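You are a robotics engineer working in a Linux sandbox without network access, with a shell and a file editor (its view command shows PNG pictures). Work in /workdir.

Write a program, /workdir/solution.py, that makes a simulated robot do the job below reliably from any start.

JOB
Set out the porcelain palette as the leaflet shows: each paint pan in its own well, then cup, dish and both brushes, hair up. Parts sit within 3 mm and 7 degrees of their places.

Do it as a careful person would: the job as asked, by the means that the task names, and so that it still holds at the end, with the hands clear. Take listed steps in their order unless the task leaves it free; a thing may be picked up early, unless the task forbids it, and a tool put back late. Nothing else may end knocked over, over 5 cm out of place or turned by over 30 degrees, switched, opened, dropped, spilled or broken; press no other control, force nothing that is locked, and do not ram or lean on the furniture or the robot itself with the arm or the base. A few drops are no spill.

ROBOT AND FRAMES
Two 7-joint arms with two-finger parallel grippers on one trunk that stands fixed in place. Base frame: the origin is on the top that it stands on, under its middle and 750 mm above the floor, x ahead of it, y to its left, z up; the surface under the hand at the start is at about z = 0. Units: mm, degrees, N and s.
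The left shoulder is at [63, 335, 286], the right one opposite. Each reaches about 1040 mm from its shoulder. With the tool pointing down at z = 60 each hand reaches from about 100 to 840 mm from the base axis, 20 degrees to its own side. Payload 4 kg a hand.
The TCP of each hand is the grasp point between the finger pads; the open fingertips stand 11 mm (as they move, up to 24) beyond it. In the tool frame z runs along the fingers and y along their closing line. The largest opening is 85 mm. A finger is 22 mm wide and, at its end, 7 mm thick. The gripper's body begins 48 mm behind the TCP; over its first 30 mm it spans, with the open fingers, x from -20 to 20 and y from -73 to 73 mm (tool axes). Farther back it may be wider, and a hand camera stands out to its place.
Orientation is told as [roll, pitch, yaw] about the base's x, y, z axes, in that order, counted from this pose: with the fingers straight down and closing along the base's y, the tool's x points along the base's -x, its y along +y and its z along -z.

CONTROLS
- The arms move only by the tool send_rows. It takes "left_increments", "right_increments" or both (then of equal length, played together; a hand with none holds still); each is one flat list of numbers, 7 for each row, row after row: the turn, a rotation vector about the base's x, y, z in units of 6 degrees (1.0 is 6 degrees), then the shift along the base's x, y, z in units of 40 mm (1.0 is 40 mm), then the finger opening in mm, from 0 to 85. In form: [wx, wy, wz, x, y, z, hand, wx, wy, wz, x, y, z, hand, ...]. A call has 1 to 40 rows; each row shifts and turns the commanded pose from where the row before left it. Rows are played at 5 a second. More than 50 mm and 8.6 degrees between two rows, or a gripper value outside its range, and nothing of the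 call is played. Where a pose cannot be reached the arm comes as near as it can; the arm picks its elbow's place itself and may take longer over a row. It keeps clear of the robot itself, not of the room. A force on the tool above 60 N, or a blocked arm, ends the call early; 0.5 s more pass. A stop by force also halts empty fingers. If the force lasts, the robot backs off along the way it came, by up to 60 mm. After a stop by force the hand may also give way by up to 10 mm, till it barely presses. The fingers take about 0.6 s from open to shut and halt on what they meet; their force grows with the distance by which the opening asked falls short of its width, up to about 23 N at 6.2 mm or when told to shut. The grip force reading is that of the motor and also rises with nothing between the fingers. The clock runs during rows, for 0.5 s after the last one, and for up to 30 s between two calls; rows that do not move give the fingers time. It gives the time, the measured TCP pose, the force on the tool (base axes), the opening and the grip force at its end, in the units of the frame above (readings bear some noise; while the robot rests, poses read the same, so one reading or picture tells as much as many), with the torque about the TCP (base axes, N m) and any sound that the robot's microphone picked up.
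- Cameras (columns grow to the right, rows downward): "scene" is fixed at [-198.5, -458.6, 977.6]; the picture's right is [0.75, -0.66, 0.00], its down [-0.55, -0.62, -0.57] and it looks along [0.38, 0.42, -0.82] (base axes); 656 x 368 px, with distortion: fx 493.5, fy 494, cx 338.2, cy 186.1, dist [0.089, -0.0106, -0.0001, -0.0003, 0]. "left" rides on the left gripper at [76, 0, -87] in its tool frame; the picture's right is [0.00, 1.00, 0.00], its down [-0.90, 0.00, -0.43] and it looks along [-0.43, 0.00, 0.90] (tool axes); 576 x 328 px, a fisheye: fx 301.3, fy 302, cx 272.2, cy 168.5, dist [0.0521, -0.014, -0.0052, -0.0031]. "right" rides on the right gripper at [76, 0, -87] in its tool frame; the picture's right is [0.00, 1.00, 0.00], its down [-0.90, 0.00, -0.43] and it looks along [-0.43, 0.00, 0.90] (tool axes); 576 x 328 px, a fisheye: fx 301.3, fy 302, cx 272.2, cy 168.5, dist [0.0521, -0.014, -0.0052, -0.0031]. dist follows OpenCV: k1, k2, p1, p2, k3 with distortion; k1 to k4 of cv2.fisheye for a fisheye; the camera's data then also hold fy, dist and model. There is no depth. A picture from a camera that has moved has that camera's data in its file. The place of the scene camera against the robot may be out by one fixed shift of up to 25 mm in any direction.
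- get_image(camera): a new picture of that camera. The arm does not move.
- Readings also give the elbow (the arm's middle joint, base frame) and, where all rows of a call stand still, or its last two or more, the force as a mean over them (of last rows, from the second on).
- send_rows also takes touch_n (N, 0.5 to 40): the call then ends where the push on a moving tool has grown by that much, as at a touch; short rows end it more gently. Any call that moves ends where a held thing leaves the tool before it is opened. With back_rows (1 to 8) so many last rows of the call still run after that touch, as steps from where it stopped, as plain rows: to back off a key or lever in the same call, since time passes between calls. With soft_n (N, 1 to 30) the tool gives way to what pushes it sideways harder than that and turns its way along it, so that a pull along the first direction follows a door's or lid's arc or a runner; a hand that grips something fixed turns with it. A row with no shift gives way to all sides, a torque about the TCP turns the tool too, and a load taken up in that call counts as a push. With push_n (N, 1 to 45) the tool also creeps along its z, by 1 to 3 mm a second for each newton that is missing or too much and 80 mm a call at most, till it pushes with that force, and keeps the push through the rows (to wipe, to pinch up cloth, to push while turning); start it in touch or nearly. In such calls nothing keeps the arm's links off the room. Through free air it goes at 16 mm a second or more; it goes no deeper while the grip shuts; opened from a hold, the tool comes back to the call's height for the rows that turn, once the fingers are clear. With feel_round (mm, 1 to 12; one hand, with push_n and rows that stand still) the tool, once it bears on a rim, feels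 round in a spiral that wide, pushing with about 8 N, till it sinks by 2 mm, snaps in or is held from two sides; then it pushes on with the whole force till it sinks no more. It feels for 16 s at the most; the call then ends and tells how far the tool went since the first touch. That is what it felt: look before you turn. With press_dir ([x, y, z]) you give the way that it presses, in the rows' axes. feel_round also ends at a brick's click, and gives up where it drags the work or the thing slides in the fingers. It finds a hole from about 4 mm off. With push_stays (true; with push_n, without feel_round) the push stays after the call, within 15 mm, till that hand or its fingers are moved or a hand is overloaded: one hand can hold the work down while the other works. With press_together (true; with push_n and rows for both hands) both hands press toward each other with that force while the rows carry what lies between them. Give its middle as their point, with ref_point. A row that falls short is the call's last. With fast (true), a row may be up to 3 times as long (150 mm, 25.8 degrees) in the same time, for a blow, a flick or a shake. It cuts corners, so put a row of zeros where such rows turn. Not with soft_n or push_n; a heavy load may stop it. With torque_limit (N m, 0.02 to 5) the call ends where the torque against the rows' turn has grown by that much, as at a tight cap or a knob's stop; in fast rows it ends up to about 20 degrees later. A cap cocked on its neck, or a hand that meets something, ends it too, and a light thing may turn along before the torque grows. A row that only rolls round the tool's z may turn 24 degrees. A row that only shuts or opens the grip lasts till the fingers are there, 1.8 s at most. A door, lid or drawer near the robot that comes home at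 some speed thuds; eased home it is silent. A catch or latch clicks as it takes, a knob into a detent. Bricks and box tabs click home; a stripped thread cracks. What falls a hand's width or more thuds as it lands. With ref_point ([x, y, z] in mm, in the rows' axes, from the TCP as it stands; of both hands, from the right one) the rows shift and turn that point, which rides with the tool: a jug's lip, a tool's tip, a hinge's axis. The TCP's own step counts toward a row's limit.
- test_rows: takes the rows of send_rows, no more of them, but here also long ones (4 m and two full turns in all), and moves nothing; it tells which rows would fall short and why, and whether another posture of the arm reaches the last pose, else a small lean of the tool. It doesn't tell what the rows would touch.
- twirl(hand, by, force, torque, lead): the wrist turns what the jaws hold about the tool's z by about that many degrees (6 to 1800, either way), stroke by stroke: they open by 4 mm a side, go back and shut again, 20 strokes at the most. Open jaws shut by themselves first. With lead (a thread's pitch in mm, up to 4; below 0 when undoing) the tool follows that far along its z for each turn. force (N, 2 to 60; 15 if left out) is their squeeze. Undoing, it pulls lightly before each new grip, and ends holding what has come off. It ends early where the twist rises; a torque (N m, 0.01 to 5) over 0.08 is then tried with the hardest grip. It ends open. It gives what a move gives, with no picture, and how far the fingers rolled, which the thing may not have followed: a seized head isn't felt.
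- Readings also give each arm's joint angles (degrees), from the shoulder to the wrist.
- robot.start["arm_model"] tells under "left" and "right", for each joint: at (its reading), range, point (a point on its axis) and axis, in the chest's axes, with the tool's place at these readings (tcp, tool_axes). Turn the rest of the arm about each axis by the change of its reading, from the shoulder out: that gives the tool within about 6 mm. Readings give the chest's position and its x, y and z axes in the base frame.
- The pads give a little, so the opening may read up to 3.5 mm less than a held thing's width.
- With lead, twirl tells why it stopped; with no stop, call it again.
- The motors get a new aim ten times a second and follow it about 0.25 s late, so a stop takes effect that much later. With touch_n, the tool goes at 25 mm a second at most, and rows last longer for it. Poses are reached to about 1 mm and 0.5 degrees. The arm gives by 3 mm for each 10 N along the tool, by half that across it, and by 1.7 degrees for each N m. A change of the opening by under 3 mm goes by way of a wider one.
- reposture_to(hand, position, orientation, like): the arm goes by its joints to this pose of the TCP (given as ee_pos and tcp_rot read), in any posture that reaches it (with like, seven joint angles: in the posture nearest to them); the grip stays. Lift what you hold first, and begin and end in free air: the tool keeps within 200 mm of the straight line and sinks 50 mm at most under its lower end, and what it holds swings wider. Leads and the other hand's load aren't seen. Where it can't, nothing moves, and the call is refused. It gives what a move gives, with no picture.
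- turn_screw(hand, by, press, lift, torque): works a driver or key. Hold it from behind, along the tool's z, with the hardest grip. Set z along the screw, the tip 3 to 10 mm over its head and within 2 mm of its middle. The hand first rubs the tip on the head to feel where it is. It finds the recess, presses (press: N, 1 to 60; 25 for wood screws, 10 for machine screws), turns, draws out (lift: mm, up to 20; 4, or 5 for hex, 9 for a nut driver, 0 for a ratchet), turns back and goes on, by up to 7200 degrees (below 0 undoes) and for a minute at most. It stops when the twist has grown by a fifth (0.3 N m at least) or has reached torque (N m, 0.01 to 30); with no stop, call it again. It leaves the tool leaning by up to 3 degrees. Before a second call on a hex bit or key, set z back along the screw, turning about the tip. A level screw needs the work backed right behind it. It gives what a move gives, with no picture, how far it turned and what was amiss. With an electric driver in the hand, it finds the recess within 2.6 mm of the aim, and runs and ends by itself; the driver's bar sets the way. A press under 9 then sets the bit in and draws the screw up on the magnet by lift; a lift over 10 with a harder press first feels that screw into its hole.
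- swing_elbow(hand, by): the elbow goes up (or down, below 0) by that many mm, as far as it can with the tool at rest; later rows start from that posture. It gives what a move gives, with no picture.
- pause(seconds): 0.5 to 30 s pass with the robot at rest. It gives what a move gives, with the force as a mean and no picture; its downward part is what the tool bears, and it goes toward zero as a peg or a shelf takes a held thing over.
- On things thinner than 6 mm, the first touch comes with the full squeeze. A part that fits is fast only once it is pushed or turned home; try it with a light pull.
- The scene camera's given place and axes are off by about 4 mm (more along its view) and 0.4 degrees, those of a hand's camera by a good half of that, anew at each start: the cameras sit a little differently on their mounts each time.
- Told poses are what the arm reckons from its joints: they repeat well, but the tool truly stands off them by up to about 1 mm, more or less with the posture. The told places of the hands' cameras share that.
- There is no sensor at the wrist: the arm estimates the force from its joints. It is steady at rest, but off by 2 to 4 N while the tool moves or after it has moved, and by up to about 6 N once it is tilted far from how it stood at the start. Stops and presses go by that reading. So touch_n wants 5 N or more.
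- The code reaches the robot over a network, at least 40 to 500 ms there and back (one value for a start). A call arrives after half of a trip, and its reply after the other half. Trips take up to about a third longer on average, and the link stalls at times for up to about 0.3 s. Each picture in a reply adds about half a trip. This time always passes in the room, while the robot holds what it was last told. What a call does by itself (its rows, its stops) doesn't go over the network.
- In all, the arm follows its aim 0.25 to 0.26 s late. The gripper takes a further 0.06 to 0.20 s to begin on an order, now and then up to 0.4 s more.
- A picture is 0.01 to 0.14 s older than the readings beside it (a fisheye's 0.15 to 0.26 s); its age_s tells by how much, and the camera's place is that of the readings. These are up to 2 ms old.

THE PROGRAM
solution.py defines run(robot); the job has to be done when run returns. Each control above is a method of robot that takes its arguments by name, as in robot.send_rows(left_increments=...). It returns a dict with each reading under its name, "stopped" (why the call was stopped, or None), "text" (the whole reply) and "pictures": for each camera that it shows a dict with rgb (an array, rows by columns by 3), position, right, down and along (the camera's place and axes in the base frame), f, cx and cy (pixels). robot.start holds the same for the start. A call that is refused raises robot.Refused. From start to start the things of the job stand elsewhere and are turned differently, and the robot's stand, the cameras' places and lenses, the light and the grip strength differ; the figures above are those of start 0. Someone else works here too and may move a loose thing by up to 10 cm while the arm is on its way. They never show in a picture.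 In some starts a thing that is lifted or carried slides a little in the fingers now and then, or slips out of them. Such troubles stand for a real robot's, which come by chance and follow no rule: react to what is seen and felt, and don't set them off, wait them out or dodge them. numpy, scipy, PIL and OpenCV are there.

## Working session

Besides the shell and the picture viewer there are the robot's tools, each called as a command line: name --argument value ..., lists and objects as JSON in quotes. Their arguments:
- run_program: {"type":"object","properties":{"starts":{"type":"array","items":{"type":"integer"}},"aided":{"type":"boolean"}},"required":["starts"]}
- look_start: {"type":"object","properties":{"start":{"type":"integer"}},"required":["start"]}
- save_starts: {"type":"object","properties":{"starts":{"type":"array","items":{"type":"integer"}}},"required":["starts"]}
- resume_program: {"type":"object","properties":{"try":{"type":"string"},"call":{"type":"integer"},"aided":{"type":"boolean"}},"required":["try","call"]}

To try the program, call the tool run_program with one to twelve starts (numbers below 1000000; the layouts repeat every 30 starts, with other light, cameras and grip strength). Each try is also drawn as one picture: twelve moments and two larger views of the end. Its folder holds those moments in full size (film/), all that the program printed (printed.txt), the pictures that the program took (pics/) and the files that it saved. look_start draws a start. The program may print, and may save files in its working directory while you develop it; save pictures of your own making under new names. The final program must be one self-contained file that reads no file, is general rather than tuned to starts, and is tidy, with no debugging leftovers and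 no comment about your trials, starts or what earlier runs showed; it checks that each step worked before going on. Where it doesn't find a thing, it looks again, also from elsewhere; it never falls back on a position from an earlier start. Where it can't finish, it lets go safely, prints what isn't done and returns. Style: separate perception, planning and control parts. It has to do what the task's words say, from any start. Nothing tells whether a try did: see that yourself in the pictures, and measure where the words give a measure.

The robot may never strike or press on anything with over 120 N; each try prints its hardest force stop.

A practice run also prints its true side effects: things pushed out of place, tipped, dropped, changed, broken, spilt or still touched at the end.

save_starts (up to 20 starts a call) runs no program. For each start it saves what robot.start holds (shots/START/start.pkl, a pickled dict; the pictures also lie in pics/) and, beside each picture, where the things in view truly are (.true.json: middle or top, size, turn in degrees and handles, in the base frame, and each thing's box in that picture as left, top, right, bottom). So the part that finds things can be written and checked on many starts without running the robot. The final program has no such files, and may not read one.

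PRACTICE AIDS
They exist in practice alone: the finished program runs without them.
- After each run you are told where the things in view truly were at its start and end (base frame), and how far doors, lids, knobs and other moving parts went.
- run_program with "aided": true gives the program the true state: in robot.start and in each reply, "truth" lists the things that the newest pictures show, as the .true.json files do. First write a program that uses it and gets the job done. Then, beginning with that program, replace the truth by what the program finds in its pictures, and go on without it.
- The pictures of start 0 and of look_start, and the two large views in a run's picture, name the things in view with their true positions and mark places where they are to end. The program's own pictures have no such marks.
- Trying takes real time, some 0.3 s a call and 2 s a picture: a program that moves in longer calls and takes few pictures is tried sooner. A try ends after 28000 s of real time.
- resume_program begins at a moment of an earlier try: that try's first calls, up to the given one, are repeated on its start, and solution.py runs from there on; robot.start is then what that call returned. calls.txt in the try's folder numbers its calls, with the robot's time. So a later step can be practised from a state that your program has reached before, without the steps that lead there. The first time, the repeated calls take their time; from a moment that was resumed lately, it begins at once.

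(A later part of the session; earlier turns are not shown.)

```bash
cd /workdir && cat src/40_world.py src/50_planning.py
```

```text
# ----------------------------------------------------------------------------
# Perception: what is known about the table
# ----------------------------------------------------------------------------

CLOSE_VIEW = 300.0


@dataclass(eq=False)
class Part:
    """A loose part that has been seen. Pans have no name of their own: their colours decide."""
    kind: Kind
    pose: np.ndarray
    name: str
    seen_from: float
    trust: int = 0
    misfits: np.ndarray = 0.0

    def top(self):
        return carry(self.pose, Z * min(self.kind.size[2], HANDLE_LENGTH / 2))


def lay_of_the_land(views):
    """The world that a survey shows, as yet without its loose parts; None if something is missing."""
    table = find_table(views)
    leaflet = None if table is None else find_leaflet(views, table)
    palette = None if leaflet is None else find_palette(views, table, [leaflet_box(leaflet), *fixed_robot_boxes()])
    return None if palette is None else World(table, leaflet, palette)


class World:
    def __init__(self, table, leaflet, palette):
        behind_leaflet = leaflet[0, 3] + LEAFLET_DEPTH
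        self.table = (table[0], np.array([max(table[1][0], behind_leaflet), table[1][1]]))
        self.leaflet, self.palette = leaflet, palette
        self.rest = None
        self.parts = []
        self.placed = []

    def seat(self, name):
        return self.palette @ SEATS[name][1]

    def placed_boxes(self, margin, kinds=(PAN, CUP, DISH, BRUSH)):
        return [SEATS[name][0].box(self.seat(name), margin) for name in self.placed if SEATS[name][0] in kinds]

    def fixed_screens(self):
        return [leaflet_box(self.leaflet), *fixed_robot_boxes()]

    def screens(self):
        """What may stand between a camera and the palette."""
        return [*self.fixed_screens(), *socket_boxes(self.palette), *self.placed_boxes(2.0, (CUP, DISH, BRUSH))]

    def table_screens(self):
        """What may stand between a camera and the table top."""
        return [*self.screens(), PALETTE.box(self.palette @ shift(z=2)), *self.placed_boxes(2.0, (PAN,))]

    def sight_palette(self, view, blockers=()):
        """The palette's pose as a view shows it, or None if it isn't near where it was."""
        shape, blockers = partial(palette_shape, self.placed), [*self.screens(), *blockers]
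        near, far = (fit_pose(view, shape, self.palette, (off, off, 0.5, 0.08, 0.08, off / 3), reaches, blockers)
                     for off, reaches in ((1.2, (5, 3, 2)), (8.0, (16, 10, 5, 3, 2))))
        fit = far if far.agreeing > 1.15 * near.agreeing + 5 else near
        if fit.support < 0.5 and fit.in_view > 20:
            return None
        if fit.agreeing > 60:
            self.palette = levelled(fit.pose)
        return fit.pose

    def search_palette(self, views):
        """Looks for the palette anywhere in some views, and tells whether it was found."""
        guess = find_palette(views, self.table, self.fixed_screens())
        if guess is None:
            return False
        fits = [fit_pose(view, partial(palette_shape, self.placed), guess @ turn(Z * angle),
                         (8, 8, 0.3, 0.05, 0.05, 3), (12, 8, 5, 3, 2), self.fixed_screens())
                for view in views for angle in (0, 180)]
        fit = max(fits, key=lambda fit: fit.agreeing)
        if fit.support > 0.55:
            self.palette = levelled(fit.pose)
        return fit.support > 0.55

    def seating(self, view, name):
        """Whether a view shows a part in its seat; None if it doesn't show enough of the seat."""
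        kind, seat = SEATS[name]
        others = [SEATS[other][0].box(self.seat(other), 1.0) for other in self.placed if other != name]
        blockers = [*self.fixed_screens(), *socket_boxes(self.palette), PALETTE.box(self.palette), *others]
        palette = self.sight_palette(view, [kind.box(self.seat(name), 2.0)])
        if palette is None:
            return None
        seat = palette @ seat
        spread = (1.5, 1.5, 1.0, 2, 2, 0.01) if kind is BRUSH else (2, 2, 0.2, 0.2, 0.2, 3)
        fit = fit_pose(view, SHAPES[kind], seat, spread, (6, 4, 2), blockers)
        if fit.in_view < 22:
            return None
        return fit.support > 0.5 and gap_between(fit.pose, seat) < 2.2

    def take_in(self, view):
        """Brings the parts up to date with a view, and gives those that it shows."""
        screens = self.table_screens()
        shown = [self.register(sighting) for sighting in spot_things(view, self.table, screens)]
        for part in self.parts:
            others = [other.kind.box(other.pose) for other in self.parts if other is not part]
            if (part not in shown and gap_between(view.pose, part.pose) < CLOSE_VIEW
                    and view.slant(part.top()) < 42 and shows_whole(view, part.kind, part.pose, screens + others)):
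                part.trust -= 1
        self.parts = [part for part in self.parts if part.trust > 0]
        self.locate_rest()
        return shown

    def register(self, sighting):
        alike = [part for part in self.parts if (part.kind, part.name) == (sighting.kind, sighting.name)]
        part = min(alike, key=lambda part: gap_between(part.pose, sighting.pose), default=None)
        if part is None or gap_between(part.pose, sighting.pose) > (40 if part.kind is BRUSH else 15):
            part = Part(sighting.kind, sighting.pose, sighting.name, sighting.distance)
            self.parts.append(part)
        if sighting.distance < max(part.seen_from, CLOSE_VIEW):
            part.pose, part.seen_from = sighting.pose, sighting.distance
        if sighting.kind is PAN:
            part.misfits = part.misfits + sighting.misfits
        part.trust = min(part.trust + 1, 3)
        return part

    def locate_rest(self):
        """The rest lies under the brushes, the red one on its right half."""
        middles = []
        for name, aside in zip(BRUSH_NAMES, (25, -25)):
            brush = self.part_named(name)
            if brush is not None and abs(brush.pose[2, 3] - AXIS_ON_REST) < 2:
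                hair = brush.pose[:3, 2]
                middle = carry(brush.pose, Z * REST_MIDDLE) + np.cross(Z, hair) * aside
                middles.append((brush.seen_from, flat_pose(*middle[:2], 0, bearing_of(hair))))
        if middles:
            self.rest = min(middles, key=lambda middle: middle[0])[1]

    def part_named(self, name):
        if name not in PAN_NAMES:
            return max((part for part in self.parts if part.name == name),
                       key=lambda part: (part.trust, -part.seen_from), default=None)
        wanted = [pan for pan in PAN_NAMES if pan not in self.placed or pan == name]
        pans = [part for part in self.parts if part.kind is PAN]
        costs = np.full((len(wanted), len(pans) + len(wanted)), 3.0)
        for column, pan in enumerate(pans):
            misfits = pan.misfits - pan.misfits.min()
            costs[:, column] = misfits[[PAN_NAMES.index(other) for other in wanted]] - 0.3 * pan.trust
        column = linear_sum_assignment(costs)[1][wanted.index(name)]
        return pans[column] if column < len(pans) else None

    def forget(self, part):
        self.parts = [other for other in self.parts if other is not part]

    def missing(self):
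        return [name for name in SEATS if name not in self.placed and self.part_named(name) is None]

    def obstacles(self, apart_from=None):
        """Everything that a hand has to keep clear of, with room for what is uncertain."""
        (_, right), (far, left) = self.table
        level = np.eye(4)
        boxes = [Box(level, (-500, -2000, -100), (2000, 2000, 0)),
                 Box(level, (far - 5, -2000, 0), (2000, 2000, 2000)),
                 Box(level, (-500, -2000, 0), (2000, right + 5, 2000)),
                 Box(level, (-500, left + 100, 0), (2000, 2000, 2000)),
                 leaflet_box(self.leaflet).grown(5), PALETTE.box(self.palette), *socket_boxes(self.palette),
                 *(box.grown(8) for box in fixed_robot_boxes()), *self.placed_boxes(1.0)]
        boxes += [part.kind.box(part.pose, 1.5) for part in self.parts if part is not apart_from]
        if self.rest is not None:
            length, width, height = REST.size
            boxes.append(Box(self.rest, (-length / 2, -width / 2, 0), (length / 2, width / 2, REST_PLATE)))
            boxes += [Box(self.rest, (sign * 44, -width / 2, 0), (sign * length / 2, width / 2, height))
                      for sign in (1, -1)]
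        return boxes


# ----------------------------------------------------------------------------
# Planning
# ----------------------------------------------------------------------------
# The fingers always close along a level line, so five numbers, a stance, give the tool's pose:
# x, y and z of the TCP, the bearing of the camera's side, and the lean of the fingers toward it.

HOVER_DISTANCE = 70.0
CARRY_HEIGHT = 40.0
BRUSH_GRIP_AT = 65.0
GRIP_HEIGHTS = {PAN: 7.5, DISH: 9.0, CUP: 28.0}


def tool_axes(stances):
    bearing, lean = np.radians(np.asarray(stances, float)[..., 3:]).T
    ahead = np.stack([np.cos(bearing), np.sin(bearing), 0 * bearing], -1)
    cosine, sine = np.cos(lean)[..., None], np.sin(lean)[..., None]
    return np.stack([cosine * ahead + sine * Z, np.cross(ahead, Z), sine * ahead - cosine * Z], -1)


def tool_pose(stance):
    return make_pose(stance[:3], tool_axes(stance))


def stance_of(pose, side):
    """The stance nearest to a pose, its bearing within half a turn of the arm's own."""
    ahead = unit(np.cross(Z, pose[:3, 1]))
    outward = bearing_of(pose[:3, 3] - WRIST_TO_TCP * pose[:3, 2] - SHOULDERS[side])
    lean = math.degrees(math.atan2(pose[:3, 2] @ ahead, -pose[2, 2]))
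    return np.array([*pose[:3, 3], outward + wrap(bearing_of(ahead) - outward), lean])


def raised(stance, height):
    return stance + np.array([0, 0, height, 0, 0])


def backed_off(stance, distance):
    return stance - np.r_[tool_axes(stance)[:, 2] * distance, 0, 0]


def stance_with_camera_over(point, height, bearing, lean=0.0):
    """A stance from which the hand's camera has a point on the table in the middle of its picture."""
    axes = tool_axes([0, 0, 0, bearing, lean])
    sight = axes @ (-0.36, 0, 0.93)
    return np.r_[np.r_[point[:2], 0] + sight * height / sight[2] - axes @ (76, 0, -87), bearing, lean]


def parking_stance(side):
    return np.array([340.0, SIDES[side] * 320.0, 500.0, 0.0, 0.0])


def survey_stances(side):
    """Stances from which one hand's camera sees its half of the table."""
    mirror = (1, SIDES[side], 1, SIDES[side], 1)
    return np.array([(330, 325, 330, 10, 0), (500, 320, 330, 0, 0), (480, 60, 330, -20, 0),
                     (320, 100, 330, -40, 0), (330, 260, 330, 80, 0)], float) * mirror


def search_points(table, first):
    """Points to look at for a lost part: round a likely place, then all over the table."""
    (_, right), (far, left) = table
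    points = [np.array([x, y]) for x in np.arange(120, far - 80, 170) for y in np.arange(right + 120, left, 190)]
    if first is None:
        return sorted(points, key=lambda point: point[1])
    return [first[:2], first[:2]] + sorted(points, key=lambda point: np.linalg.norm(point - first[:2]))


def in_steps(stances, length, angle):
    """A path cut into steps of at most that length and angle, without its first stance."""
    steps = []
    for start, end in zip(stances, stances[1:]):
        change = end - start
        count = math.ceil(max(np.linalg.norm(change[:3]) / length, np.linalg.norm(change[3:]) / angle, 1e-6))
        steps += [start + change * step / count for step in range(1, count + 1)]
    return np.array(steps)


def arm_posture(side, stances):
    """The wrist, and the elbow when it stands upright, for each stance."""
    wrist = stances[:, :3] - WRIST_TO_TCP * tool_axes(stances)[:, :, 2]
    span = np.linalg.norm(wrist - SHOULDERS[side], axis=1, keepdims=True)
    toward = (wrist - SHOULDERS[side]) / span
    along = np.minimum((span ** 2 + UPPER_ARM ** 2 - FOREARM ** 2) / (2 * span), UPPER_ARM)
    upward = unit(Z - toward * toward[:, 2:])
    return wrist, SHOULDERS[side] + toward * along + upward * np.sqrt(UPPER_ARM ** 2 - along ** 2)


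def strain(side, stances):
    """How near each stance takes the arm to its limits: 0 is at ease, over 1 is out of range."""
    stances = np.atleast_2d(stances)
    wrist, elbow = arm_posture(side, stances)
    axes, reach = tool_axes(stances), wrist - SHOULDERS[side]
    span = np.linalg.norm(reach, axis=1)
    outward = np.degrees(np.arctan2(reach[:, 1], reach[:, 0]))
    forearm, hinge = unit(wrist - elbow), unit(np.cross(Z, reach))
    cosine = (forearm * axes[:, :, 2]).sum(1, keepdims=True)
    swung = hinge - (hinge * axes[:, :, 2]).sum(1, keepdims=True) / (1.001 + cosine) * (forearm + axes[:, :, 2])
    twist = np.degrees(np.arccos(np.clip(-(unit(swung) * axes[:, :, 1]).sum(1), -1, 1)))
    bend = np.degrees(np.arccos(np.clip(cosine[:, 0], -1, 1)))
    return np.max([0 * span, (320 - span) / 58, (span - 640) / 75, (bend - 92) / 20, (twist - 90) / 55,
                   (np.abs(stances[:, 3] - outward) - 90) / 60, (np.abs(outward) - 90) / 30], 0)


def hand_balls(opening):
    """Balls (x, y, z, radius) that fill the hand and its camera up to the wrist, in the tool's frame."""
    tip, gap = fingertip(opening), opening / 2
    finger = [(x, gap + 3.5, tip - back, 3.5) for x in (-7.5, 0, 7.5) for back in (3.5, 11, 19)]
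    finger += [(x, gap + out, tip - back, radius) for x in (-5, 5)
               for out, back, radius in ((6, 29, 9), (13, 45, 15), (19, 62, 20))]
    finger.append((0, 28 + gap / 3, -72, 28))
    body = [(0, 0, -85, 42), (0, 0, -125, 48), (45, 0, -112, 30), (80, 0, -97, 34), (42, 0, -165, 46)]
    body += [(0, 0, -back, 52) for back in (170, 215, 260, WRIST_TO_TCP)]
    return np.array(finger + [(x, -y, z, radius) for x, y, z, radius in finger] + body)


def load_balls(kind, held):
    """Points all over a held thing, as balls without size."""
    x, y, z = kind.size
    spans = [np.linspace(low, high, math.ceil((high - low) / 20) + 1)
             for low, high in ((-x / 2, x / 2), (-y / 2, y / 2), (0, z))]
    points = carry(held, list(itertools.product(*spans)))
    return np.c_[points, np.zeros(len(points))]


@dataclass(eq=False)
class Grasp:
    """A hand on a part: its stance, the width between the pads, and the part's pose in the tool."""
    part: Part
    side: str
    stance: np.ndarray
    width: float
    held: np.ndarray
    cost: float
    opening: float

    @property
    def hover(self):
        return backed_off(self.stance, HOVER_DISTANCE)

    def is_like(self, other):
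        return self.side == other.side and np.abs(self.stance - other.stance).max() < 6

    def stance_for(self, goal, now):
        """The stance near the present one that puts the part at a goal."""
        kind = self.part.kind
        if kind is BRUSH and goal[2, 2] > 0.9:
            return stance_of(upright_brush_tool(goal, self.held, now[3]), self.side)
        turns = {CUP: [yaw_of(inverse(goal) @ tool_pose(now) @ self.held)], BRUSH: [0]}.get(kind, kind.same_at)
        poses = [goal @ turn(Z * angle) @ inverse(self.held) for angle in turns]
        stance = min((stance_of(pose, self.side) for pose in poses), key=lambda stance: abs(stance[3] - now[3]))
        stance[:3] += place_of(goal) - place_of(tool_pose(stance) @ self.held)
        return stance


def centred(held, kind):
    """A part's pose in the tool once the closing fingers have centred and squared it."""
    across = held[1, :3] * (1, 1, 0) if kind in (BRUSH, CUP) else np.round(held[1, :3])
    now = held[:3, :3] @ unit(across)
    grip = carry(held, Z * (BRUSH_GRIP_AT if kind is BRUSH else 0))
    square = turn(unit(np.cross(now, Y)) * angle_between(now, Y))
    return shift(grip[0], 0, grip[2]) @ square @ shift(*-grip) @ held


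def grip_stance(point, corner_height, bearing, lean, width):
    """The stance that has the pads on a point, with their lowest corner at a height."""
    axes = tool_axes([0, 0, 0, bearing, lean])
    tip = np.r_[point[:2], corner_height + FINGER_WIDTH / 2 * abs(axes[2, 0])]
    tip += unit(np.cross(Z, axes[:, 1])) * np.clip(lean / 5, -6, 6)
    return np.r_[tip - axes[:, 2] * fingertip(width), bearing, lean]


def ways_to_grip(part, for_table):
    """Stances, widths and costs of the ways to grip a part, to seat it or to set it on the table."""
    if part.kind is BRUSH:
        point, hair = carry(part.pose, Z * BRUSH_GRIP_AT), bearing_of(part.pose[:3, 2])
        corner = max(point[2] - (3.0 if for_table else 9.5), 1.2)
        for (bearing, sign), lean in itertools.product(((hair, -1), (hair + 180, 1)), (30, 22, 38, 45)):
            yield (grip_stance(point, corner, bearing, sign * lean, BRUSH.size[0]), BRUSH.size[0],
                   abs(lean - 30) / 30 + (sign > 0))
        return
    corner = part.pose[2, 3] + (GRIP_HEIGHTS[part.kind] if not for_table or part.kind is CUP else 2.5)
    leans = (0, 10, -10, 20, -20) + ((30, -30, 40, -40) if for_table else ())
    for quarter, lean in itertools.product(np.arange(0, 4, 1 / 3 if part.kind is CUP else 1), leans):
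        width = part.kind.size[1 - int(quarter) % 2]
        stance = grip_stance(place_of(part.pose), corner, yaw_of(part.pose) + 90 * quarter, lean, width)
        yield stance, width, (lean / 15) ** 2 + 0.5 * (width > min(part.kind.size[:2]))


class Planner:
    """Chooses grasps, releases and routes for one part among the present obstacles."""

    def __init__(self, world, part=None):
        self.world, self.part = world, part
        boxes = world.obstacles(apart_from=part)
        self.middles = np.array([box.pose[:3, 3] for box in boxes])
        self.axes = np.array([box.pose[:3, :3] for box in boxes])
        self.halves = np.array([box.half for box in boxes])
        self.paddings = np.array([[box.padding] for box in boxes])

    def distances(self, points):
        """How far each point is from the nearest obstacle."""
        excess = np.abs((points.reshape(1, -1, 3) - self.middles[:, None]) @ self.axes) - self.halves[:, None]
        return (np.linalg.norm(np.maximum(excess, 0), axis=2) - self.paddings).min(0).reshape(points.shape[:-1])

    def clearance(self, stances, balls):
        stances = np.atleast_2d(stances)
        points = stances[:, None, :3] + balls[:, :3] @ tool_axes(stances).transpose(0, 2, 1)
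        return float((self.distances(points) - balls[:, 3]).min())

    def can_slide(self, side, stance, opening):
        """Whether the open hand can go to and from a stance along its fingers."""
        way = np.array([backed_off(stance, distance) for distance in (0, 8, 20, 40, HOVER_DISTANCE)])
        return strain(side, way).max() <= 1 and self.clearance(way, hand_balls(opening)) > 0.8

    def grasps(self, part, stances_now, for_table=False):
        """The grasps that the arms can make, the easiest first."""
        found = []
        for (stance, width, cost), side in itertools.product(ways_to_grip(part, for_table), SIDES):
            pose = tool_pose(stance)
            stance = stance_of(pose, side)
            effort = strain(side, stance)[0]
            if effort > 1:
                continue
            for narrowing, gap in enumerate((11, 7, 4.5)):
                if self.can_slide(side, stance, width + 2 * gap):
                    change = np.abs(backed_off(stance, HOVER_DISTANCE) - stances_now[side])
                    cost += 1.5 * effort ** 2 + 0.4 * narrowing ** 2 + 0.6 * min(change.sum() / 60, 1)
                    found.append(Grasp(part, side, stance, width, inverse(pose) @ part.pose, cost, width + 2 * gap))
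                    break
        return sorted(found, key=lambda grasp: grasp.cost)

    def releases(self, grasp, goal):
        """Costs and stances at which a grasp can let its part go at a goal, the easiest first."""
        kind = grasp.part.kind
        if kind is BRUSH and goal[2, 2] > 0.9:
            poses = [upright_brush_tool(goal, grasp.held, bearing) for bearing in ANY_TURN]
        else:
            turns = (0,) if kind is BRUSH else kind.same_at
            poses = [goal @ turn(Z * angle) @ inverse(grasp.held) for angle in turns]
        stances = np.array([stance_of(pose, grasp.side) for pose in poses])
        efforts = strain(grasp.side, stances)
        costs = 1.5 * efforts ** 2 + np.abs(stances[:, 3] - grasp.stance[3]) / 200
        for index in np.argsort(costs):
            stance = stances[index]
            if (efforts[index] <= 1 and strain(grasp.side, raised(stance, CARRY_HEIGHT))[0] <= 1
                    and self.can_slide(grasp.side, stance, release_opening(grasp.width))):
                yield costs[index], stance

    def transfers(self, grasps, goal):
        """Pairs of a grasp and a release that take a part to a goal, the easiest first."""
        found = []
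        for grasp in grasps:
            if len(found) >= 3 and grasp.cost > min(cost for cost, _, _ in found):
                break
            found += [(grasp.cost + cost, grasp, stance)
                      for cost, stance in itertools.islice(self.releases(grasp, goal), 2)]
        return [(grasp, stance) for _, grasp, stance in sorted(found, key=lambda entry: entry[0])]

    def next_move(self, seat, stances_now, refused):
        """A grasp, a release and, if no hand can seat the part at once, a halt on the table; or None."""
        def grasps(for_table):
            return [grasp for grasp in self.grasps(self.part, stances_now, for_table)
                    if not any(grasp.is_like(other) for other in refused)]

        for grasp, release in self.transfers(grasps(False), seat):
            return grasp, release, None
        choice = grasps(True)[:6]
        for spot in itertools.islice(self.free_spots(self.part.kind, (self.part.pose + seat)[:3, 3] / 2), 300):
            for grasp, release in self.transfers(choice, spot)[:1]:
                if self.transfers(self.grasps(replace(self.part, pose=spot), stances_now), seat):
                    return grasp, release, spot
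        return None

    def free_spots(self, kind, near):
        """Poses on open table where a part could wait, the nearest first."""
        grid = level_grid((180, -400), (500, 401), 30.0, 22.0).reshape(-1, 3)
        room = max(kind.size) / 2 + 30
        grid = grid[self.distances(grid + Z * room) >= room * 0.97]
        for point in grid[np.argsort(np.linalg.norm(grid[:, :2] - near[:2], axis=1))]:
            for yaw in range(0, 360 if kind is BRUSH else 180, 180 if kind is CUP else 30):
                flat = flat_pose(*point[:2], 0, yaw)
                yield lying(flat, BRUSH.size[0] / 2) if kind is BRUSH else flat

    def viewpoints(self, side, point, height, spin=0.0):
        """Stances from which a hand's camera looks at a point, with its wrist turned by about spin."""
        options = []
        for bearing, lean, higher, inward in itertools.product(range(0, 360, 20), (0, 15, -15, -30, 30), (0, 70), (0, 70)):
            aim = point[:2] + inward * unit((380, SHOULDERS[side][1] / 2) - point[:2])
            stance = stance_of(tool_pose(stance_with_camera_over(aim, height + higher, bearing, lean)), side)
            turned = stance[3] - bearing_of(stance[:3] - SHOULDERS[side])
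            options.append((abs(turned - spin) / 40 + abs(lean - 5) / 25 + higher / 70 + inward / 50, stance))
        efforts = strain(side, np.array([stance for _, stance in options]))
        for index in np.argsort([cost for cost, _ in options] + efforts):
            stance = options[index][1]
            if efforts[index] < 0.9 and self.clearance(stance, hand_balls(FULL_OPENING)) > 20:
                yield stance

    def routes(self, side, start, goal, balls):
        """Clear paths from one stance to another: straight up, across, maybe by a waypoint, and down."""
        waypoints = [None] + list(level_grid((180, -360), (540, 361), 80.0, 0).reshape(-1, 3)[:, :2])
        ways = []
        for rise, waypoint in itertools.product((0, 35, 90, 200), waypoints):
            floor = min(start[2], goal[2]) + rise
            across = [raised(stance, max(floor - stance[2], 0)) for stance in (start, goal)]
            if waypoint is not None:
                first, second = (np.linalg.norm(stance[:2] - waypoint) for stance in across)
                middle = across[0] + (across[1] - across[0]) * first / (first + second + 1e-6)
                across.insert(1, np.r_[waypoint, middle[2:]])
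            length = np.linalg.norm(np.diff(across, axis=0)[:, :3], axis=1).sum()
            ways.append((length + 3 * rise + 30 * (waypoint is not None), across))
        limit = max(1.05, strain(side, start)[0] + 0.05)
        room = min(7.0, self.clearance([raised(start, 100), raised(goal, 100)], balls) - 2)
        for _, across in sorted(ways, key=lambda way: way[0]):
            path = [start, *across, goal]
            if (strain(side, in_steps(path, 30, 15)).max() <= limit
                    and self.clearance(in_steps([across[0], *across], 60, 25), balls) > room
                    and self.clearance(in_steps(across, 12, 6), balls) > room):
                yield path[1:]


def upright_brush_tool(goal, held, bearing):
    """The tool's pose, at a bearing, that stands a held brush upright with its end at a goal."""
    axes = tool_axes([0, 0, 0, bearing, math.degrees(math.atan2(held[0, 2], -held[2, 2]))])
    return make_pose(place_of(goal) - axes @ place_of(held), axes)


def release_opening(width):
    return width + 9
```

```bash
cd /workdir && cat src/60_control.py src/70_job.py dev/hooks.py dev/lib.py dev/brief.py
```

```text
# ----------------------------------------------------------------------------
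# Control
# ----------------------------------------------------------------------------

ROW_SHIFT, ROW_TURN, MOST_ROWS = 40.0, 6.0, 40
HOME_JOINTS = [0, -5, 0, 85, 0, 100, 0]


class Setback(Exception):
    """A step didn't work out; the part at hand has to be looked for and tried anew."""


class OutOfReach(Setback):
    """The arm can't make a move that was planned."""


class Hand:
    """One arm with its gripper and camera. Every move starts from the measured pose."""

    def __init__(self, robot, side):
        self.robot, self.side = robot, side
        self.reply = robot.start
        self.asked_opening = FULL_OPENING
        picture = robot.start["pictures"].get(side) or robot.get_image(camera=side)["pictures"][side]
        self.camera = Camera(picture, self.pose)
        self.load = None

    def reading(self, name):
        return self.reply[f"{self.side}_{name}"]

    @property
    def pose(self):
        axes = Rotation.from_euler("xyz", self.reading("tcp_rot"), degrees=True).as_matrix()
        return make_pose(self.reading("ee_pos"), axes) @ TOOL_DOWN

    @property
    def stance(self):
        return stance_of(self.pose, self.side)

    @property
    def width(self):
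        return float(self.reading("grip_width"))

    def holds(self):
        return self.load is not None and self.width > self.load.width - 4.5

    def balls(self, opening=None):
        """The room that the hand takes up, with what it holds."""
        balls = hand_balls(max(self.width, opening or 0))
        return balls if self.load is None else np.r_[balls, load_balls(self.load.part.kind, self.load.held)]

    def elbow_drift(self):
        return float(np.linalg.norm(arm_posture(self.side, self.stance[None])[1][0] - self.reading("elbow")))

    def look(self):
        picture = self.robot.get_image(camera=self.side)["pictures"][self.side]
        return View(self.camera, self.pose, self.width, picture["rgb"])

    def rows(self, poses, opening):
        rows = []
        for start, end in zip([self.pose, *poses], poses):
            rows.append([*turn_between(start, end) / ROW_TURN, *(end - start)[:3, 3] / ROW_SHIFT, opening])
        return rows

    def increments(self, rows):
        return {f"{self.side}_increments": [round(float(value), 5) for row in rows for value in row]}

    def send(self, rows, **options):
        """Plays rows and tells why they were stopped, or None."""
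        for first in range(0, len(rows), MOST_ROWS):
            self.reply = self.robot.send_rows(**self.increments(rows[first:first + MOST_ROWS]), **options)
            if self.reply["stopped"]:
                break
        return self.reply["stopped"]

    def still(self, count):
        return [[0, 0, 0, 0, 0, 0, self.asked_opening]] * count

    def can_follow(self, path):
        """Asks the robot whether every stance of a path is within reach."""
        path = [self.stance, *path]
        coarse = (in_steps(path, 80 * scale, 20 * scale) for scale in itertools.count(1))
        poses = [tool_pose(step) for step in next(steps for steps in coarse if len(steps) <= MOST_ROWS)]
        try:
            return "every row is in reach" in self.robot.test_rows(**self.increments(self.rows(poses, 50)))
        except self.robot.Refused:
            return False

    def move(self, path, opening=None, step=36.0, settle=1, **options):
        """Follows a path of stances, easing into its end, and tells why it was stopped, or None."""
        if opening is not None:
            self.asked_opening = opening
        steps = list(in_steps([self.stance, *path], step, 7.5))
        if step > 10:
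            steps.insert(-1, 0.25 * [self.stance, *steps][-2] + 0.75 * steps[-1])
        rows = self.rows([tool_pose(stance) for stance in steps], self.asked_opening)
        return self.send(rows + self.still(settle), **options)

    def move_to_touch(self, stance, step, force):
        return self.move([stance], step=step, touch_n=force) is not None

    def set_fingers(self, opening):
        self.asked_opening = opening
        self.send(self.still(3))

    def feel_for_hole(self, radius):
        self.send(self.still(2), push_n=8, feel_round=radius, press_dir=[0, 0, -1])

    def unwind(self):
        """Goes by the joints to the parking stance, with the elbow up and the wrist untwisted."""
        position = [float(value) for value in parking_stance(self.side)[:3]]
        self.reply = self.robot.reposture_to(hand=self.side, position=position, orientation=[0, 0, 180],
                                             like=HOME_JOINTS)


# ----------------------------------------------------------------------------
# The job
# ----------------------------------------------------------------------------

TRIES_PER_PART = 7
CALIBRATION_VIEWS = ((235, -95), (175, -50), (175, 50), (235, 95))


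class Job:
    def __init__(self, robot):
        self.hands = {side: Hand(robot, side) for side in SIDES}
        self.world = None
        self.last_seen = {}

    def carry_out(self):
        self.get_ready()
        for name in SEATS:
            self.set_out(name)
        for hand in self.hands.values():
            self.park(hand)

    # Moving about

    def park(self, hand):
        if np.abs(hand.stance - parking_stance(hand.side)).max() > 5:
            self.travel(hand, parking_stance(hand.side))
        if hand.elbow_drift() > 90:
            hand.unwind()

    def call_up(self, side):
        """Gives one hand the table to itself."""
        for hand in self.hands.values():
            if hand.side != side or (hand.elbow_drift() > 200 and hand.load is None):
                self.park(hand)
        return self.hands[side]

    def travel(self, hand, goal, opening=None, then=()):
        """Takes a hand to a stance by a clear route, from which it can go on to further stances."""
        planner = Planner(self.world, hand.load and hand.load.part)
        for path in itertools.islice(planner.routes(hand.side, hand.stance, goal, hand.balls(opening)), 0, 12, 4):
            if hand.can_follow([*path, *then]):
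                stop = hand.move(path, opening, step=40.0 if hand.load is None else 30.0)
                self.check_load(hand)
                if stop or gap_between(hand.pose, tool_pose(goal)) > 5:
                    raise Setback(f"the {hand.side} hand was held up on its way: {stop}")
                return
        raise OutOfReach(f"the {hand.side} hand has no way there")

    def look_from(self, hand, stances):
        """A view from the first of some stances that a hand can get to, or None."""
        for stance in itertools.islice(stances, 4):
            try:
                self.travel(hand, stance, FULL_OPENING if hand.load is None else None)
                return hand.look()
            except OutOfReach:
                continue
        return None

    def look_at(self, side, point, height, spin=0.0):
        return self.look_from(self.call_up(side), Planner(self.world).viewpoints(side, point, height, spin))

    # Getting to know the table

    def get_ready(self):
        for hand in sorted(self.hands.values(), key=lambda hand: -SIDES[hand.side] * hand.stance[1]):
            above = np.r_[hand.stance[:2] - (20, 0), max(hand.stance[2], 380), hand.stance[3:]]
            hand.move([above, np.r_[400, SIDES[hand.side] * 320, 420, above[3:]]])
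            hand.unwind()
        views = self.survey(0.0)
        self.world = lay_of_the_land(views)
        if self.world is None:
            views += self.survey(60.0)
            self.world = lay_of_the_land(views)
        if self.world is None:
            raise Setback("the palette or the leaflet is nowhere to be seen")
        for side in reversed(SIDES):
            self.calibrate_camera(side)
        for view in views:
            self.world.take_in(view)
        for name in self.world.missing():
            self.locate(name)

    def survey(self, higher):
        views = []
        for hand in self.hands.values():
            for stance in survey_stances(hand.side):
                hand.move([raised(stance, higher)])
                views.append(hand.look())
            hand.move([parking_stance(hand.side)])
        return views

    def calibrate_camera(self, side):
        world = self.world
        for higher in (0, 50):
            views = [self.look_at(side, place_of(world.palette), height + higher, spin)
                     for height, spin in CALIBRATION_VIEWS]
            views = [view for view in views if view is not None]
            if len(views) < 2:
                continue
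            found = find_palette(views, world.table, world.fixed_screens())
            guesses = [guess @ turn(Z * angle) for guess in (world.palette, found) if guess is not None
                       for angle in (0, 180)]
            fit, mount = max((calibrate(views, guess, world.fixed_screens()) for guess in guesses),
                             key=lambda result: result[0].support)
            if fit.support > 0.5:
                world.palette, self.hands[side].camera.mount = levelled(fit.pose), mount
                return
        raise Setback(f"the {side} camera gets no clear view of the palette")

    def relocate_palette(self, hand):
        """Looks for the palette from above, after it has been moved."""
        hand.move([raised(hand.stance, 110)], step=25.0)
        self.check_load(hand)
        views = [hand.look()]
        for spin in (0, 70, -70, None):
            if self.world.search_palette(views):
                return
            view = None if spin is None else self.look_at(hand.side, place_of(self.world.palette), 330.0, spin)
            views += [view] * (view is not None)
        raise Setback("the palette is nowhere to be seen")

    def locate(self, name):
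        """The part of that name, looked for from many places if it isn't known; None if it is lost."""
        world = self.world
        points = search_points(world.table, self.last_seen.get(name))
        for point, spin in zip(points, itertools.cycle((0, 70, 0, -70))):
            if world.part_named(name) is not None:
                break
            view = self.look_at("left" if point[1] > 0 else "right", point, 300.0, spin)
            if view is not None:
                world.take_in(view)
        return world.part_named(name)

    def inspect(self, name, grasp):
        """Brings the hand that is to grip a part over it, and has a close look."""
        world, part, hand = self.world, grasp.part, self.call_up(grasp.side)

        def shows_part(stance, opening=FULL_OPENING):
            view = View(hand.camera, tool_pose(stance), opening)
            return view.slant(part.top()) < 45 and shows_whole(view, part.kind, part.pose, world.table_screens())

        if part.kind is not BRUSH and shows_part(grasp.hover, grasp.opening):
            self.travel(hand, grasp.hover, grasp.opening, then=[grasp.stance])
            view = hand.look()
        else:
            spin = np.clip(grasp.stance[3] - bearing_of(grasp.stance[:3] - SHOULDERS[hand.side]), -90, 90)
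            view = self.look_from(hand, filter(shows_part, Planner(world).viewpoints(hand.side, part.top(), 230.0, spin)))
        if view is None:
            raise OutOfReach(f"the {hand.side} hand gets no close view")
        if part not in world.take_in(view):
            world.forget(part)
            raise Setback("it isn't where it was seen")
        if world.part_named(name) is not part:
            raise Setback("close up, it has another colour")

    # Handling one part

    def set_out(self, name):
        """Brings one part into its seat, starting anew after each setback."""
        refused = []
        for _ in range(TRIES_PER_PART):
            try:
                part = self.locate(name)
                if part is None:
                    return
                self.last_seen[name] = place_of(part.pose)
                self.transfer(name, part, refused)
            except Setback as setback:
                print(f"{name}: {setback}")
                self.recover(name)
            if name in self.world.placed:
                return

    def transfer(self, name, part, refused):
        """Picks a part up and puts it into its seat, or else nearer to it."""
        inspected = False
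        while True:
            now = {side: hand.stance for side, hand in self.hands.items()}
            move = Planner(self.world, part).next_move(self.world.seat(name), now, refused)
            if move is None:
                raise Setback("no hand can take it to its place")
            grasp, release, halt = move
            try:
                if inspected:
                    hand = self.call_up(grasp.side)
                    if np.abs(grasp.hover - hand.stance).max() > 12:
                        self.travel(hand, grasp.hover, grasp.opening, then=[grasp.stance])
                    break
                self.inspect(name, grasp)
                inspected = True
            except OutOfReach:
                refused.append(grasp)
        self.pick_up(hand, grasp)
        try:
            self.carry(hand, release)
        except OutOfReach:
            refused.append(grasp)
            raise
        if halt is None:
            self.insert(hand, name)
        else:
            self.set_down(hand, release)

    def pick_up(self, hand, grasp):
        kind = grasp.part.kind
        if hand.move([backed_off(grasp.stance, 45)], grasp.opening, settle=0):
            raise Setback("something is in the way")
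        if hand.move_to_touch(grasp.stance, 5.0, 9) and gap_between(hand.pose, tool_pose(grasp.stance)) > 2.5:
            raise Setback("the fingers met something on their way down")
        hand.set_fingers(0.0)
        if not -4 < hand.width - grasp.width < 2:
            raise Setback(f"the fingers closed to {hand.width:.1f} mm")
        hand.load = grasp
        grasp.stance, grasp.held = hand.stance, centred(inverse(hand.pose) @ grasp.part.pose, kind)
        self.measure_load(hand, (2, 0.2, 0.2, 0.1, 0.1, 0.1))

    def measure_load(self, hand, spread):
        """Looks at what a hand holds, and gives the view."""
        view, load = hand.look(), hand.load
        fit = fit_held(view, load.part.kind, load.held, fingertip(load.width) - 5, spread)
        self.note("held", view, hand, fit)
        load.held = inverse(view.tool) @ fit.pose
        return view

    def check_load(self, hand):
        if hand.load is not None and not hand.holds():
            raise Setback("it slipped from the fingers")

    def carry(self, hand, release):
        lift = CARRY_HEIGHT + 20 * (hand.load.part.kind is BRUSH)
        stop = hand.move([raised(hand.stance, lift)], step=15.0, settle=0)
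        self.check_load(hand)
        if stop:
            raise Setback(f"it can't be lifted: {stop}")
        self.travel(hand, raised(release, lift - WELL_FLOOR), then=[release])

    def set_down(self, hand, release):
        load = hand.load
        hand.move([raised(release, 10)], step=15.0, settle=0)
        hand.move_to_touch(raised(release, -4), 1.5, 6)
        self.check_load(hand)
        pose = hand.pose @ load.held
        load.part.pose = pose if load.part.kind is BRUSH else levelled(pose)
        self.let_go(hand)

    def let_go(self, hand):
        hand.set_fingers(release_opening(hand.load.width))
        hand.load = None
        stance = hand.stance
        hand.move([backed_off(stance, 12), backed_off(stance, HOVER_DISTANCE)], step=20.0)

    def insert(self, hand, name):
        world, load = self.world, hand.load
        kind = load.part.kind
        depth = SOCKET_TOP - SOCKET_FLOOR if kind is BRUSH else PALETTE_TOP - WELL_FLOOR
        for _ in range(4):
            hand.move([raised(load.stance_for(world.seat(name), hand.stance), depth + 8)], step=15.0, settle=2)
            self.check_load(hand)
            view = self.measure_load(hand, (2, 0.3, 0.7, 0.1, 2, 0.1))
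            palette = world.sight_palette(view, [kind.box(view.tool @ load.held, 2)])
            if palette is None:
                self.relocate_palette(hand)
                self.travel(hand, raised(load.stance_for(world.seat(name), hand.stance), depth + 25))
                continue
            target = load.stance_for(palette @ SEATS[name][1], hand.stance)
            if self.ease_in(hand, target, depth):
                break
            hand.move([raised(hand.stance, 8)], step=5.0, settle=0)
        else:
            raise Setback("it doesn't go into its seat")
        self.let_go(hand)
        world.forget(load.part)
        world.placed.append(name)
        view = hand.look()
        self.note("placed", view, name, world.seating(view, name))

    def ease_in(self, hand, target, depth):
        """Lowers a part into a well, feeling for it if the part meets the rim; tells whether it is in."""
        hand.move([raised(target, depth + 7), raised(target, depth + 3)], step=5.0, settle=0)
        hand.move_to_touch(raised(target, -5), 2.0, 6)
        self.check_load(hand)
        self.note("touch", hand.stance - target)
        if hand.stance[2] - target[2] > depth / 2:
            hand.feel_for_hole(3.5)
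            self.check_load(hand)
            self.note("felt", hand.stance - target, hand.reply["stopped"])
        return hand.stance[2] - target[2] < depth / 2

    def note(self, *facts):
        pass

    def recover(self, name):
        """Puts back what a hand still holds, and gets the hands clear of the table."""
        for hand in self.hands.values():
            if hand.holds():
                try:
                    self.carry(hand, hand.load.stance)
                    self.set_down(hand, hand.load.stance)
                except Setback as setback:
                    print(f"{name}: {setback}")
            if hand.load is not None:
                self.last_seen[name] = place_of(hand.pose)
                self.world.forget(hand.load.part)
                hand.load = None
                self.note("lost", hand.look(), hand)
            if hand.stance[2] < 120:
                hand.set_fingers(max(hand.width + 9, 30.0) if hand.asked_opening == 0 else hand.asked_opening)
                hand.move([raised(hand.stance, 70)], step=20.0)


def run(robot):
    Job(robot).carry_out()

# ---- dev hooks
import pickle as _pk, time as _time, traceback as _tb
_LOG=[]; _STATE={'n':0,'t':0}; _F=[]
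np.set_printoptions(suppress=True,precision=2,linewidth=220)
_print=print
def print(*a): _F.append(' '.join(str(x) for x in a))
def _six(a,b):
    d=inverse(a)@b; return np.r_[d[:3,3],Rotation.from_matrix(d[:3,:3]).as_rotvec(degrees=True)]
def _true(v,name):
    words=name.split()
    for t in v.truth or ():
        if all(w in t['name'] for w in words): return t
def _look2(self):
    r=self.robot.get_image(camera=self.side); _STATE['n']+=1
    v=View(self.camera,self.pose,self.width,r["pictures"][self.side]['rgb']); v.n=_STATE['n']; v.truth=r.get('truth'); v.side=self.side
    _LOG.append(('look',v.n,self.side,self.width,self.pose,self.camera.mount.copy(),v.truth,_STATE.get('name')))
    return v
Hand.look=_look2
_send=Hand.send
def _send2(self,rows,**o):
    s=_send(self,rows,**o); _STATE['t']=self.reply['time_s']
    if s and (('touch_n' not in o and 'push_n' not in o) or 'as much as was asked' not in s and 'sank' not in s): print('   STOP',self.side,_STATE['t'],s,self.stance,self.width)
    for k in self.reply:
        if 'sound' in k and self.reply[k]: print('   SOUND',_STATE['t'],self.reply[k])
    return s
Hand.send=_send2
_cf=Hand.can_follow
def _cf2(self,path):
    ok=_cf(self,path)
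    if not ok: print('   cannot follow',self.side,self.stance,np.array(path).round().tolist())
    return ok
Hand.can_follow=_cf2
_unw=Hand.unwind
def _unw2(self):
    print('   unwind',self.side,round(self.elbow_drift())); _unw(self)
Hand.unwind=_unw2
def _note(self,what,*f):
    if what=='held':
        v,hand,fit=f; load=hand.load; new=inverse(v.tool)@fit.pose; first=not hasattr(load,'seen'); load.seen=1; what='gripped' if first else 'over seat'
        t=_true(v,_STATE['name']); k=load.part.kind
        tr='' if t is None else ('true-est',carry(inverse(v.tool),t['centre'])-carry(new,Z*k.size[2]/2),'tilt',t['tilt'])
        print('  ',what,'pic',v.n,'w',hand.width,'d',(new-load.held)[:3,3],turn_between(load.held,new),fit.agreeing,fit.in_view,*tr)
        _LOG.append((what,v.n,k.name,load.held.copy(),new,self.world.palette.copy(),list(self.world.placed)))
    elif what=='placed':
        t=_true(f[0],f[1]); print('   placed pic',f[0].n,f[2],t and (carry(inverse(self.world.seat(f[1])),t['centre']),t['tilt']))
        _LOG.append((what,f[0].n,f[1],self.world.palette.copy(),list(self.world.placed)))
    elif what=='lost':
        print('   lost pic',f[0].n,f[1].stance,_true(f[0],_STATE['name']))
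    else: print('  ',what,*[x[:70] if isinstance(x,str) else x for x in f])
Job.note=_note
_pick=Job.pick_up
def _pick2(self,hand,grasp):
    print('   pick',hand.side,grasp.stance,grasp.opening,'pic',_STATE['n'],'drift',round(hand.elbow_drift())); _LOG.append(('pick',_STATE['n'],grasp.part.kind.name,grasp.part.pose.copy())); return _pick(self,hand,grasp)
Job.pick_up=_pick2
_so=Job.set_out
def _so2(self,name,*a):
    print(name,_STATE['t']); _STATE['name']=name; return _so(self,name,*a)
Job.set_out=_so2
_cc=Job.calibrate_camera
def _cc2(self,side):
    _cc(self,side); print('   cal',side,self.world.palette[:3,3],round(yaw_of(self.world.palette),2),self.hands[side].camera.mount[:3,3])
Job.calibrate_camera=_cc2
_fp=fit_pose; _LAST=[]
def fit_pose(*a,**k):
    f=_fp(*a,**k); _LAST.append(f); del _LAST[:-3]; return f
_sp=World.sight_palette
def _sp2(self,view,blockers=()):
    old=self.palette; p=_sp(self,view,blockers); a,b=_LAST[-2:]
    print('   pal',a.agreeing,a.in_view,b.agreeing,b.in_view,None if p is None else _six(old,p)); return p
World.sight_palette=_sp2
_se=World.seating
def _se2(self,view,name):
    r=_se(self,view,name); f=_LAST[-1]; print('   seating',name,r,f.agreeing,f.in_view,_six(self.seat(name),f.pose)); return r
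World.seating=_se2
_run=run
def run(robot):
    jobs=[]; init=Job.__init__
    def init2(self,r): init(self,r); jobs.append(self)
    Job.__init__=init2
    try: _run(robot)
    except BaseException: print(_tb.format_exc()); _print('CRASH')
    w=jobs[0].world
    _pk.dump((_LOG,w and (w.table,w.leaflet,w.palette)),open('log.pkl','wb')); print('END',_STATE['t'],w and len(w.placed),'cpu',round(_time.process_time()))
    open('log.txt','w').write('\n'.join(_F)+'\n')
import glob,json,sys,time,pickle
sys.path.insert(0,'/workdir/dev')
exec(''.join(open(f).read() for f in sorted(glob.glob('/workdir/src/*.py'))),globals())
from truth import truth
from sheet import sheet
np.set_printoptions(suppress=True,precision=2,linewidth=200)
TOLD=make_pose((76,0,-87),Rotation.from_matrix(np.array([[0,1,0],[-.9042,0,-.427],[-.427,0,.9042]]).T).as_matrix())
def pic(path):
    path=path.replace('.png',''); j=json.load(open(path+'.json')); j['rgb']=cv2.imread(path+'.png')[:,:,::-1].copy(); return j
def view(path,mount=None,opening=85,tool=None,camera=None):
    j=pic(path); told=Camera(j,np.eye(4)).mount
    if tool is None: tool=told@inverse(TOLD)
    if camera is None:
        camera=Camera(j,tool)
        if mount is not None: camera.mount=mount
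    v=View(camera,tool,opening,j['rgb']); v.path=path; return v
def draw(v,pts=(),scale=1,im=None,col=(255,0,0)):
    if im is None: im=cv2.resize(v.rgb[:,:,::-1].astype(np.uint8),None,fx=scale,fy=scale,interpolation=cv2.INTER_CUBIC)
    if len(pts):
        for p in v.project(np.array(pts).reshape(-1,3)): cv2.circle(im,tuple(int(round(a*16)) for a in (p+.5)*scale-.5),10,col,-1,16,4)
    return im
def box_points(b,n=25):
    P=[]
    for ax in range(3):
        for s in itertools.product((1,-1),(1,-1)):
            for t in np.linspace(-1,1,n):
                q=list(s); q.insert(ax,t); P.append(np.array(q)*b.half)
    return carry(b.pose,P)
def outline_points(v,kind,pose,filled=()):
    sh=partial(palette_shape,filled) if kind is PALETTE else SHAPES[kind]
    return carry(pose,visible_edges(v,sh,pose,())[0][:,0])
class Run:
    def __init__(s,d):
        d='/workdir/runs/'+d; s.d=d; s.log,s.room=pickle.load(open(d+'/log.pkl','rb'))
        s.files=[f for f in sorted(glob.glob(d+'/pics/*.png'),key=lambda f:int(f.split('/')[-1].split('_')[0])) if '/000_' not in f and 'scene' not in f]
        s.looks={e[1]:e for e in s.log if e[0]=='look'}
        s.err={e[2]:e[5] for e in s.looks.values()}
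    def view(s,n):
        e=s.looks[n]; v=view(s.files[n-1],s.err[e[2]].copy(),e[3],e[4]); v.truth=e[6]; v.name=e[7]; v.side=e[2]; v.n=n; return v
    def of(s,what): return [e for e in s.log if e[0]==what]
KINDS={k.name:k for k in (PAN,CUP,DISH,BRUSH)}
def crop(v,point,size,scale,sets):
    im=None
    for pts,col in sets: im=draw(v,pts,scale,im,col)
    if im is None: im=draw(v,(),scale)
    c=(v.project(np.array(point))*scale).astype(int); h=int(size*scale/2); im=cv2.copyMakeBorder(im,h,h,h,h,0)
    return im[max(c[1],0):max(c[1],0)+2*h,max(c[0],0):max(c[0],0)+2*h].copy()
def six(a,b):
    d=inverse(a)@b; return np.r_[d[:3,3],Rotation.from_matrix(d[:3,:3]).as_rotvec(degrees=True)]
import sys,glob,re
for d in sorted(glob.glob(f'/workdir/runs/{sys.argv[1]}_start*'),key=lambda d:int(d.split('start')[1])):
    L=open(d+'/log.txt').read().splitlines(); out=[]
    felt=sum(l.startswith('   felt') for l in L); touch=sum(l.startswith('   touch') for l in L)
    L=[l for l in L if 'as much as was asked' not in l]
    for i,l in enumerate(L):
        if l.startswith('Traceback'): out+=[x.strip()[:110] for x in L[i:] if 'solution.py' not in x and '^^' not in x and '~~' not in x][-7:-2]; break
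        if re.match(r'[a-z ]+: ',l) and not l.startswith(' ') or any(k in l for k in ('STOP','SOUND','lost','Not done')) or re.match(r'   seating .* (False|None)',l): out.append(l.strip()[:170])
    short=[]
    for o in out:
        if short and short[-1][0]==o: short[-1][1]+=1
        else: short.append([o,1])
    print(d.split('/')[-1],L[-1],f'felt {felt}/{touch}'); [print('    ',o,f'x{n}' if n>1 else '') for o,n in short]
```

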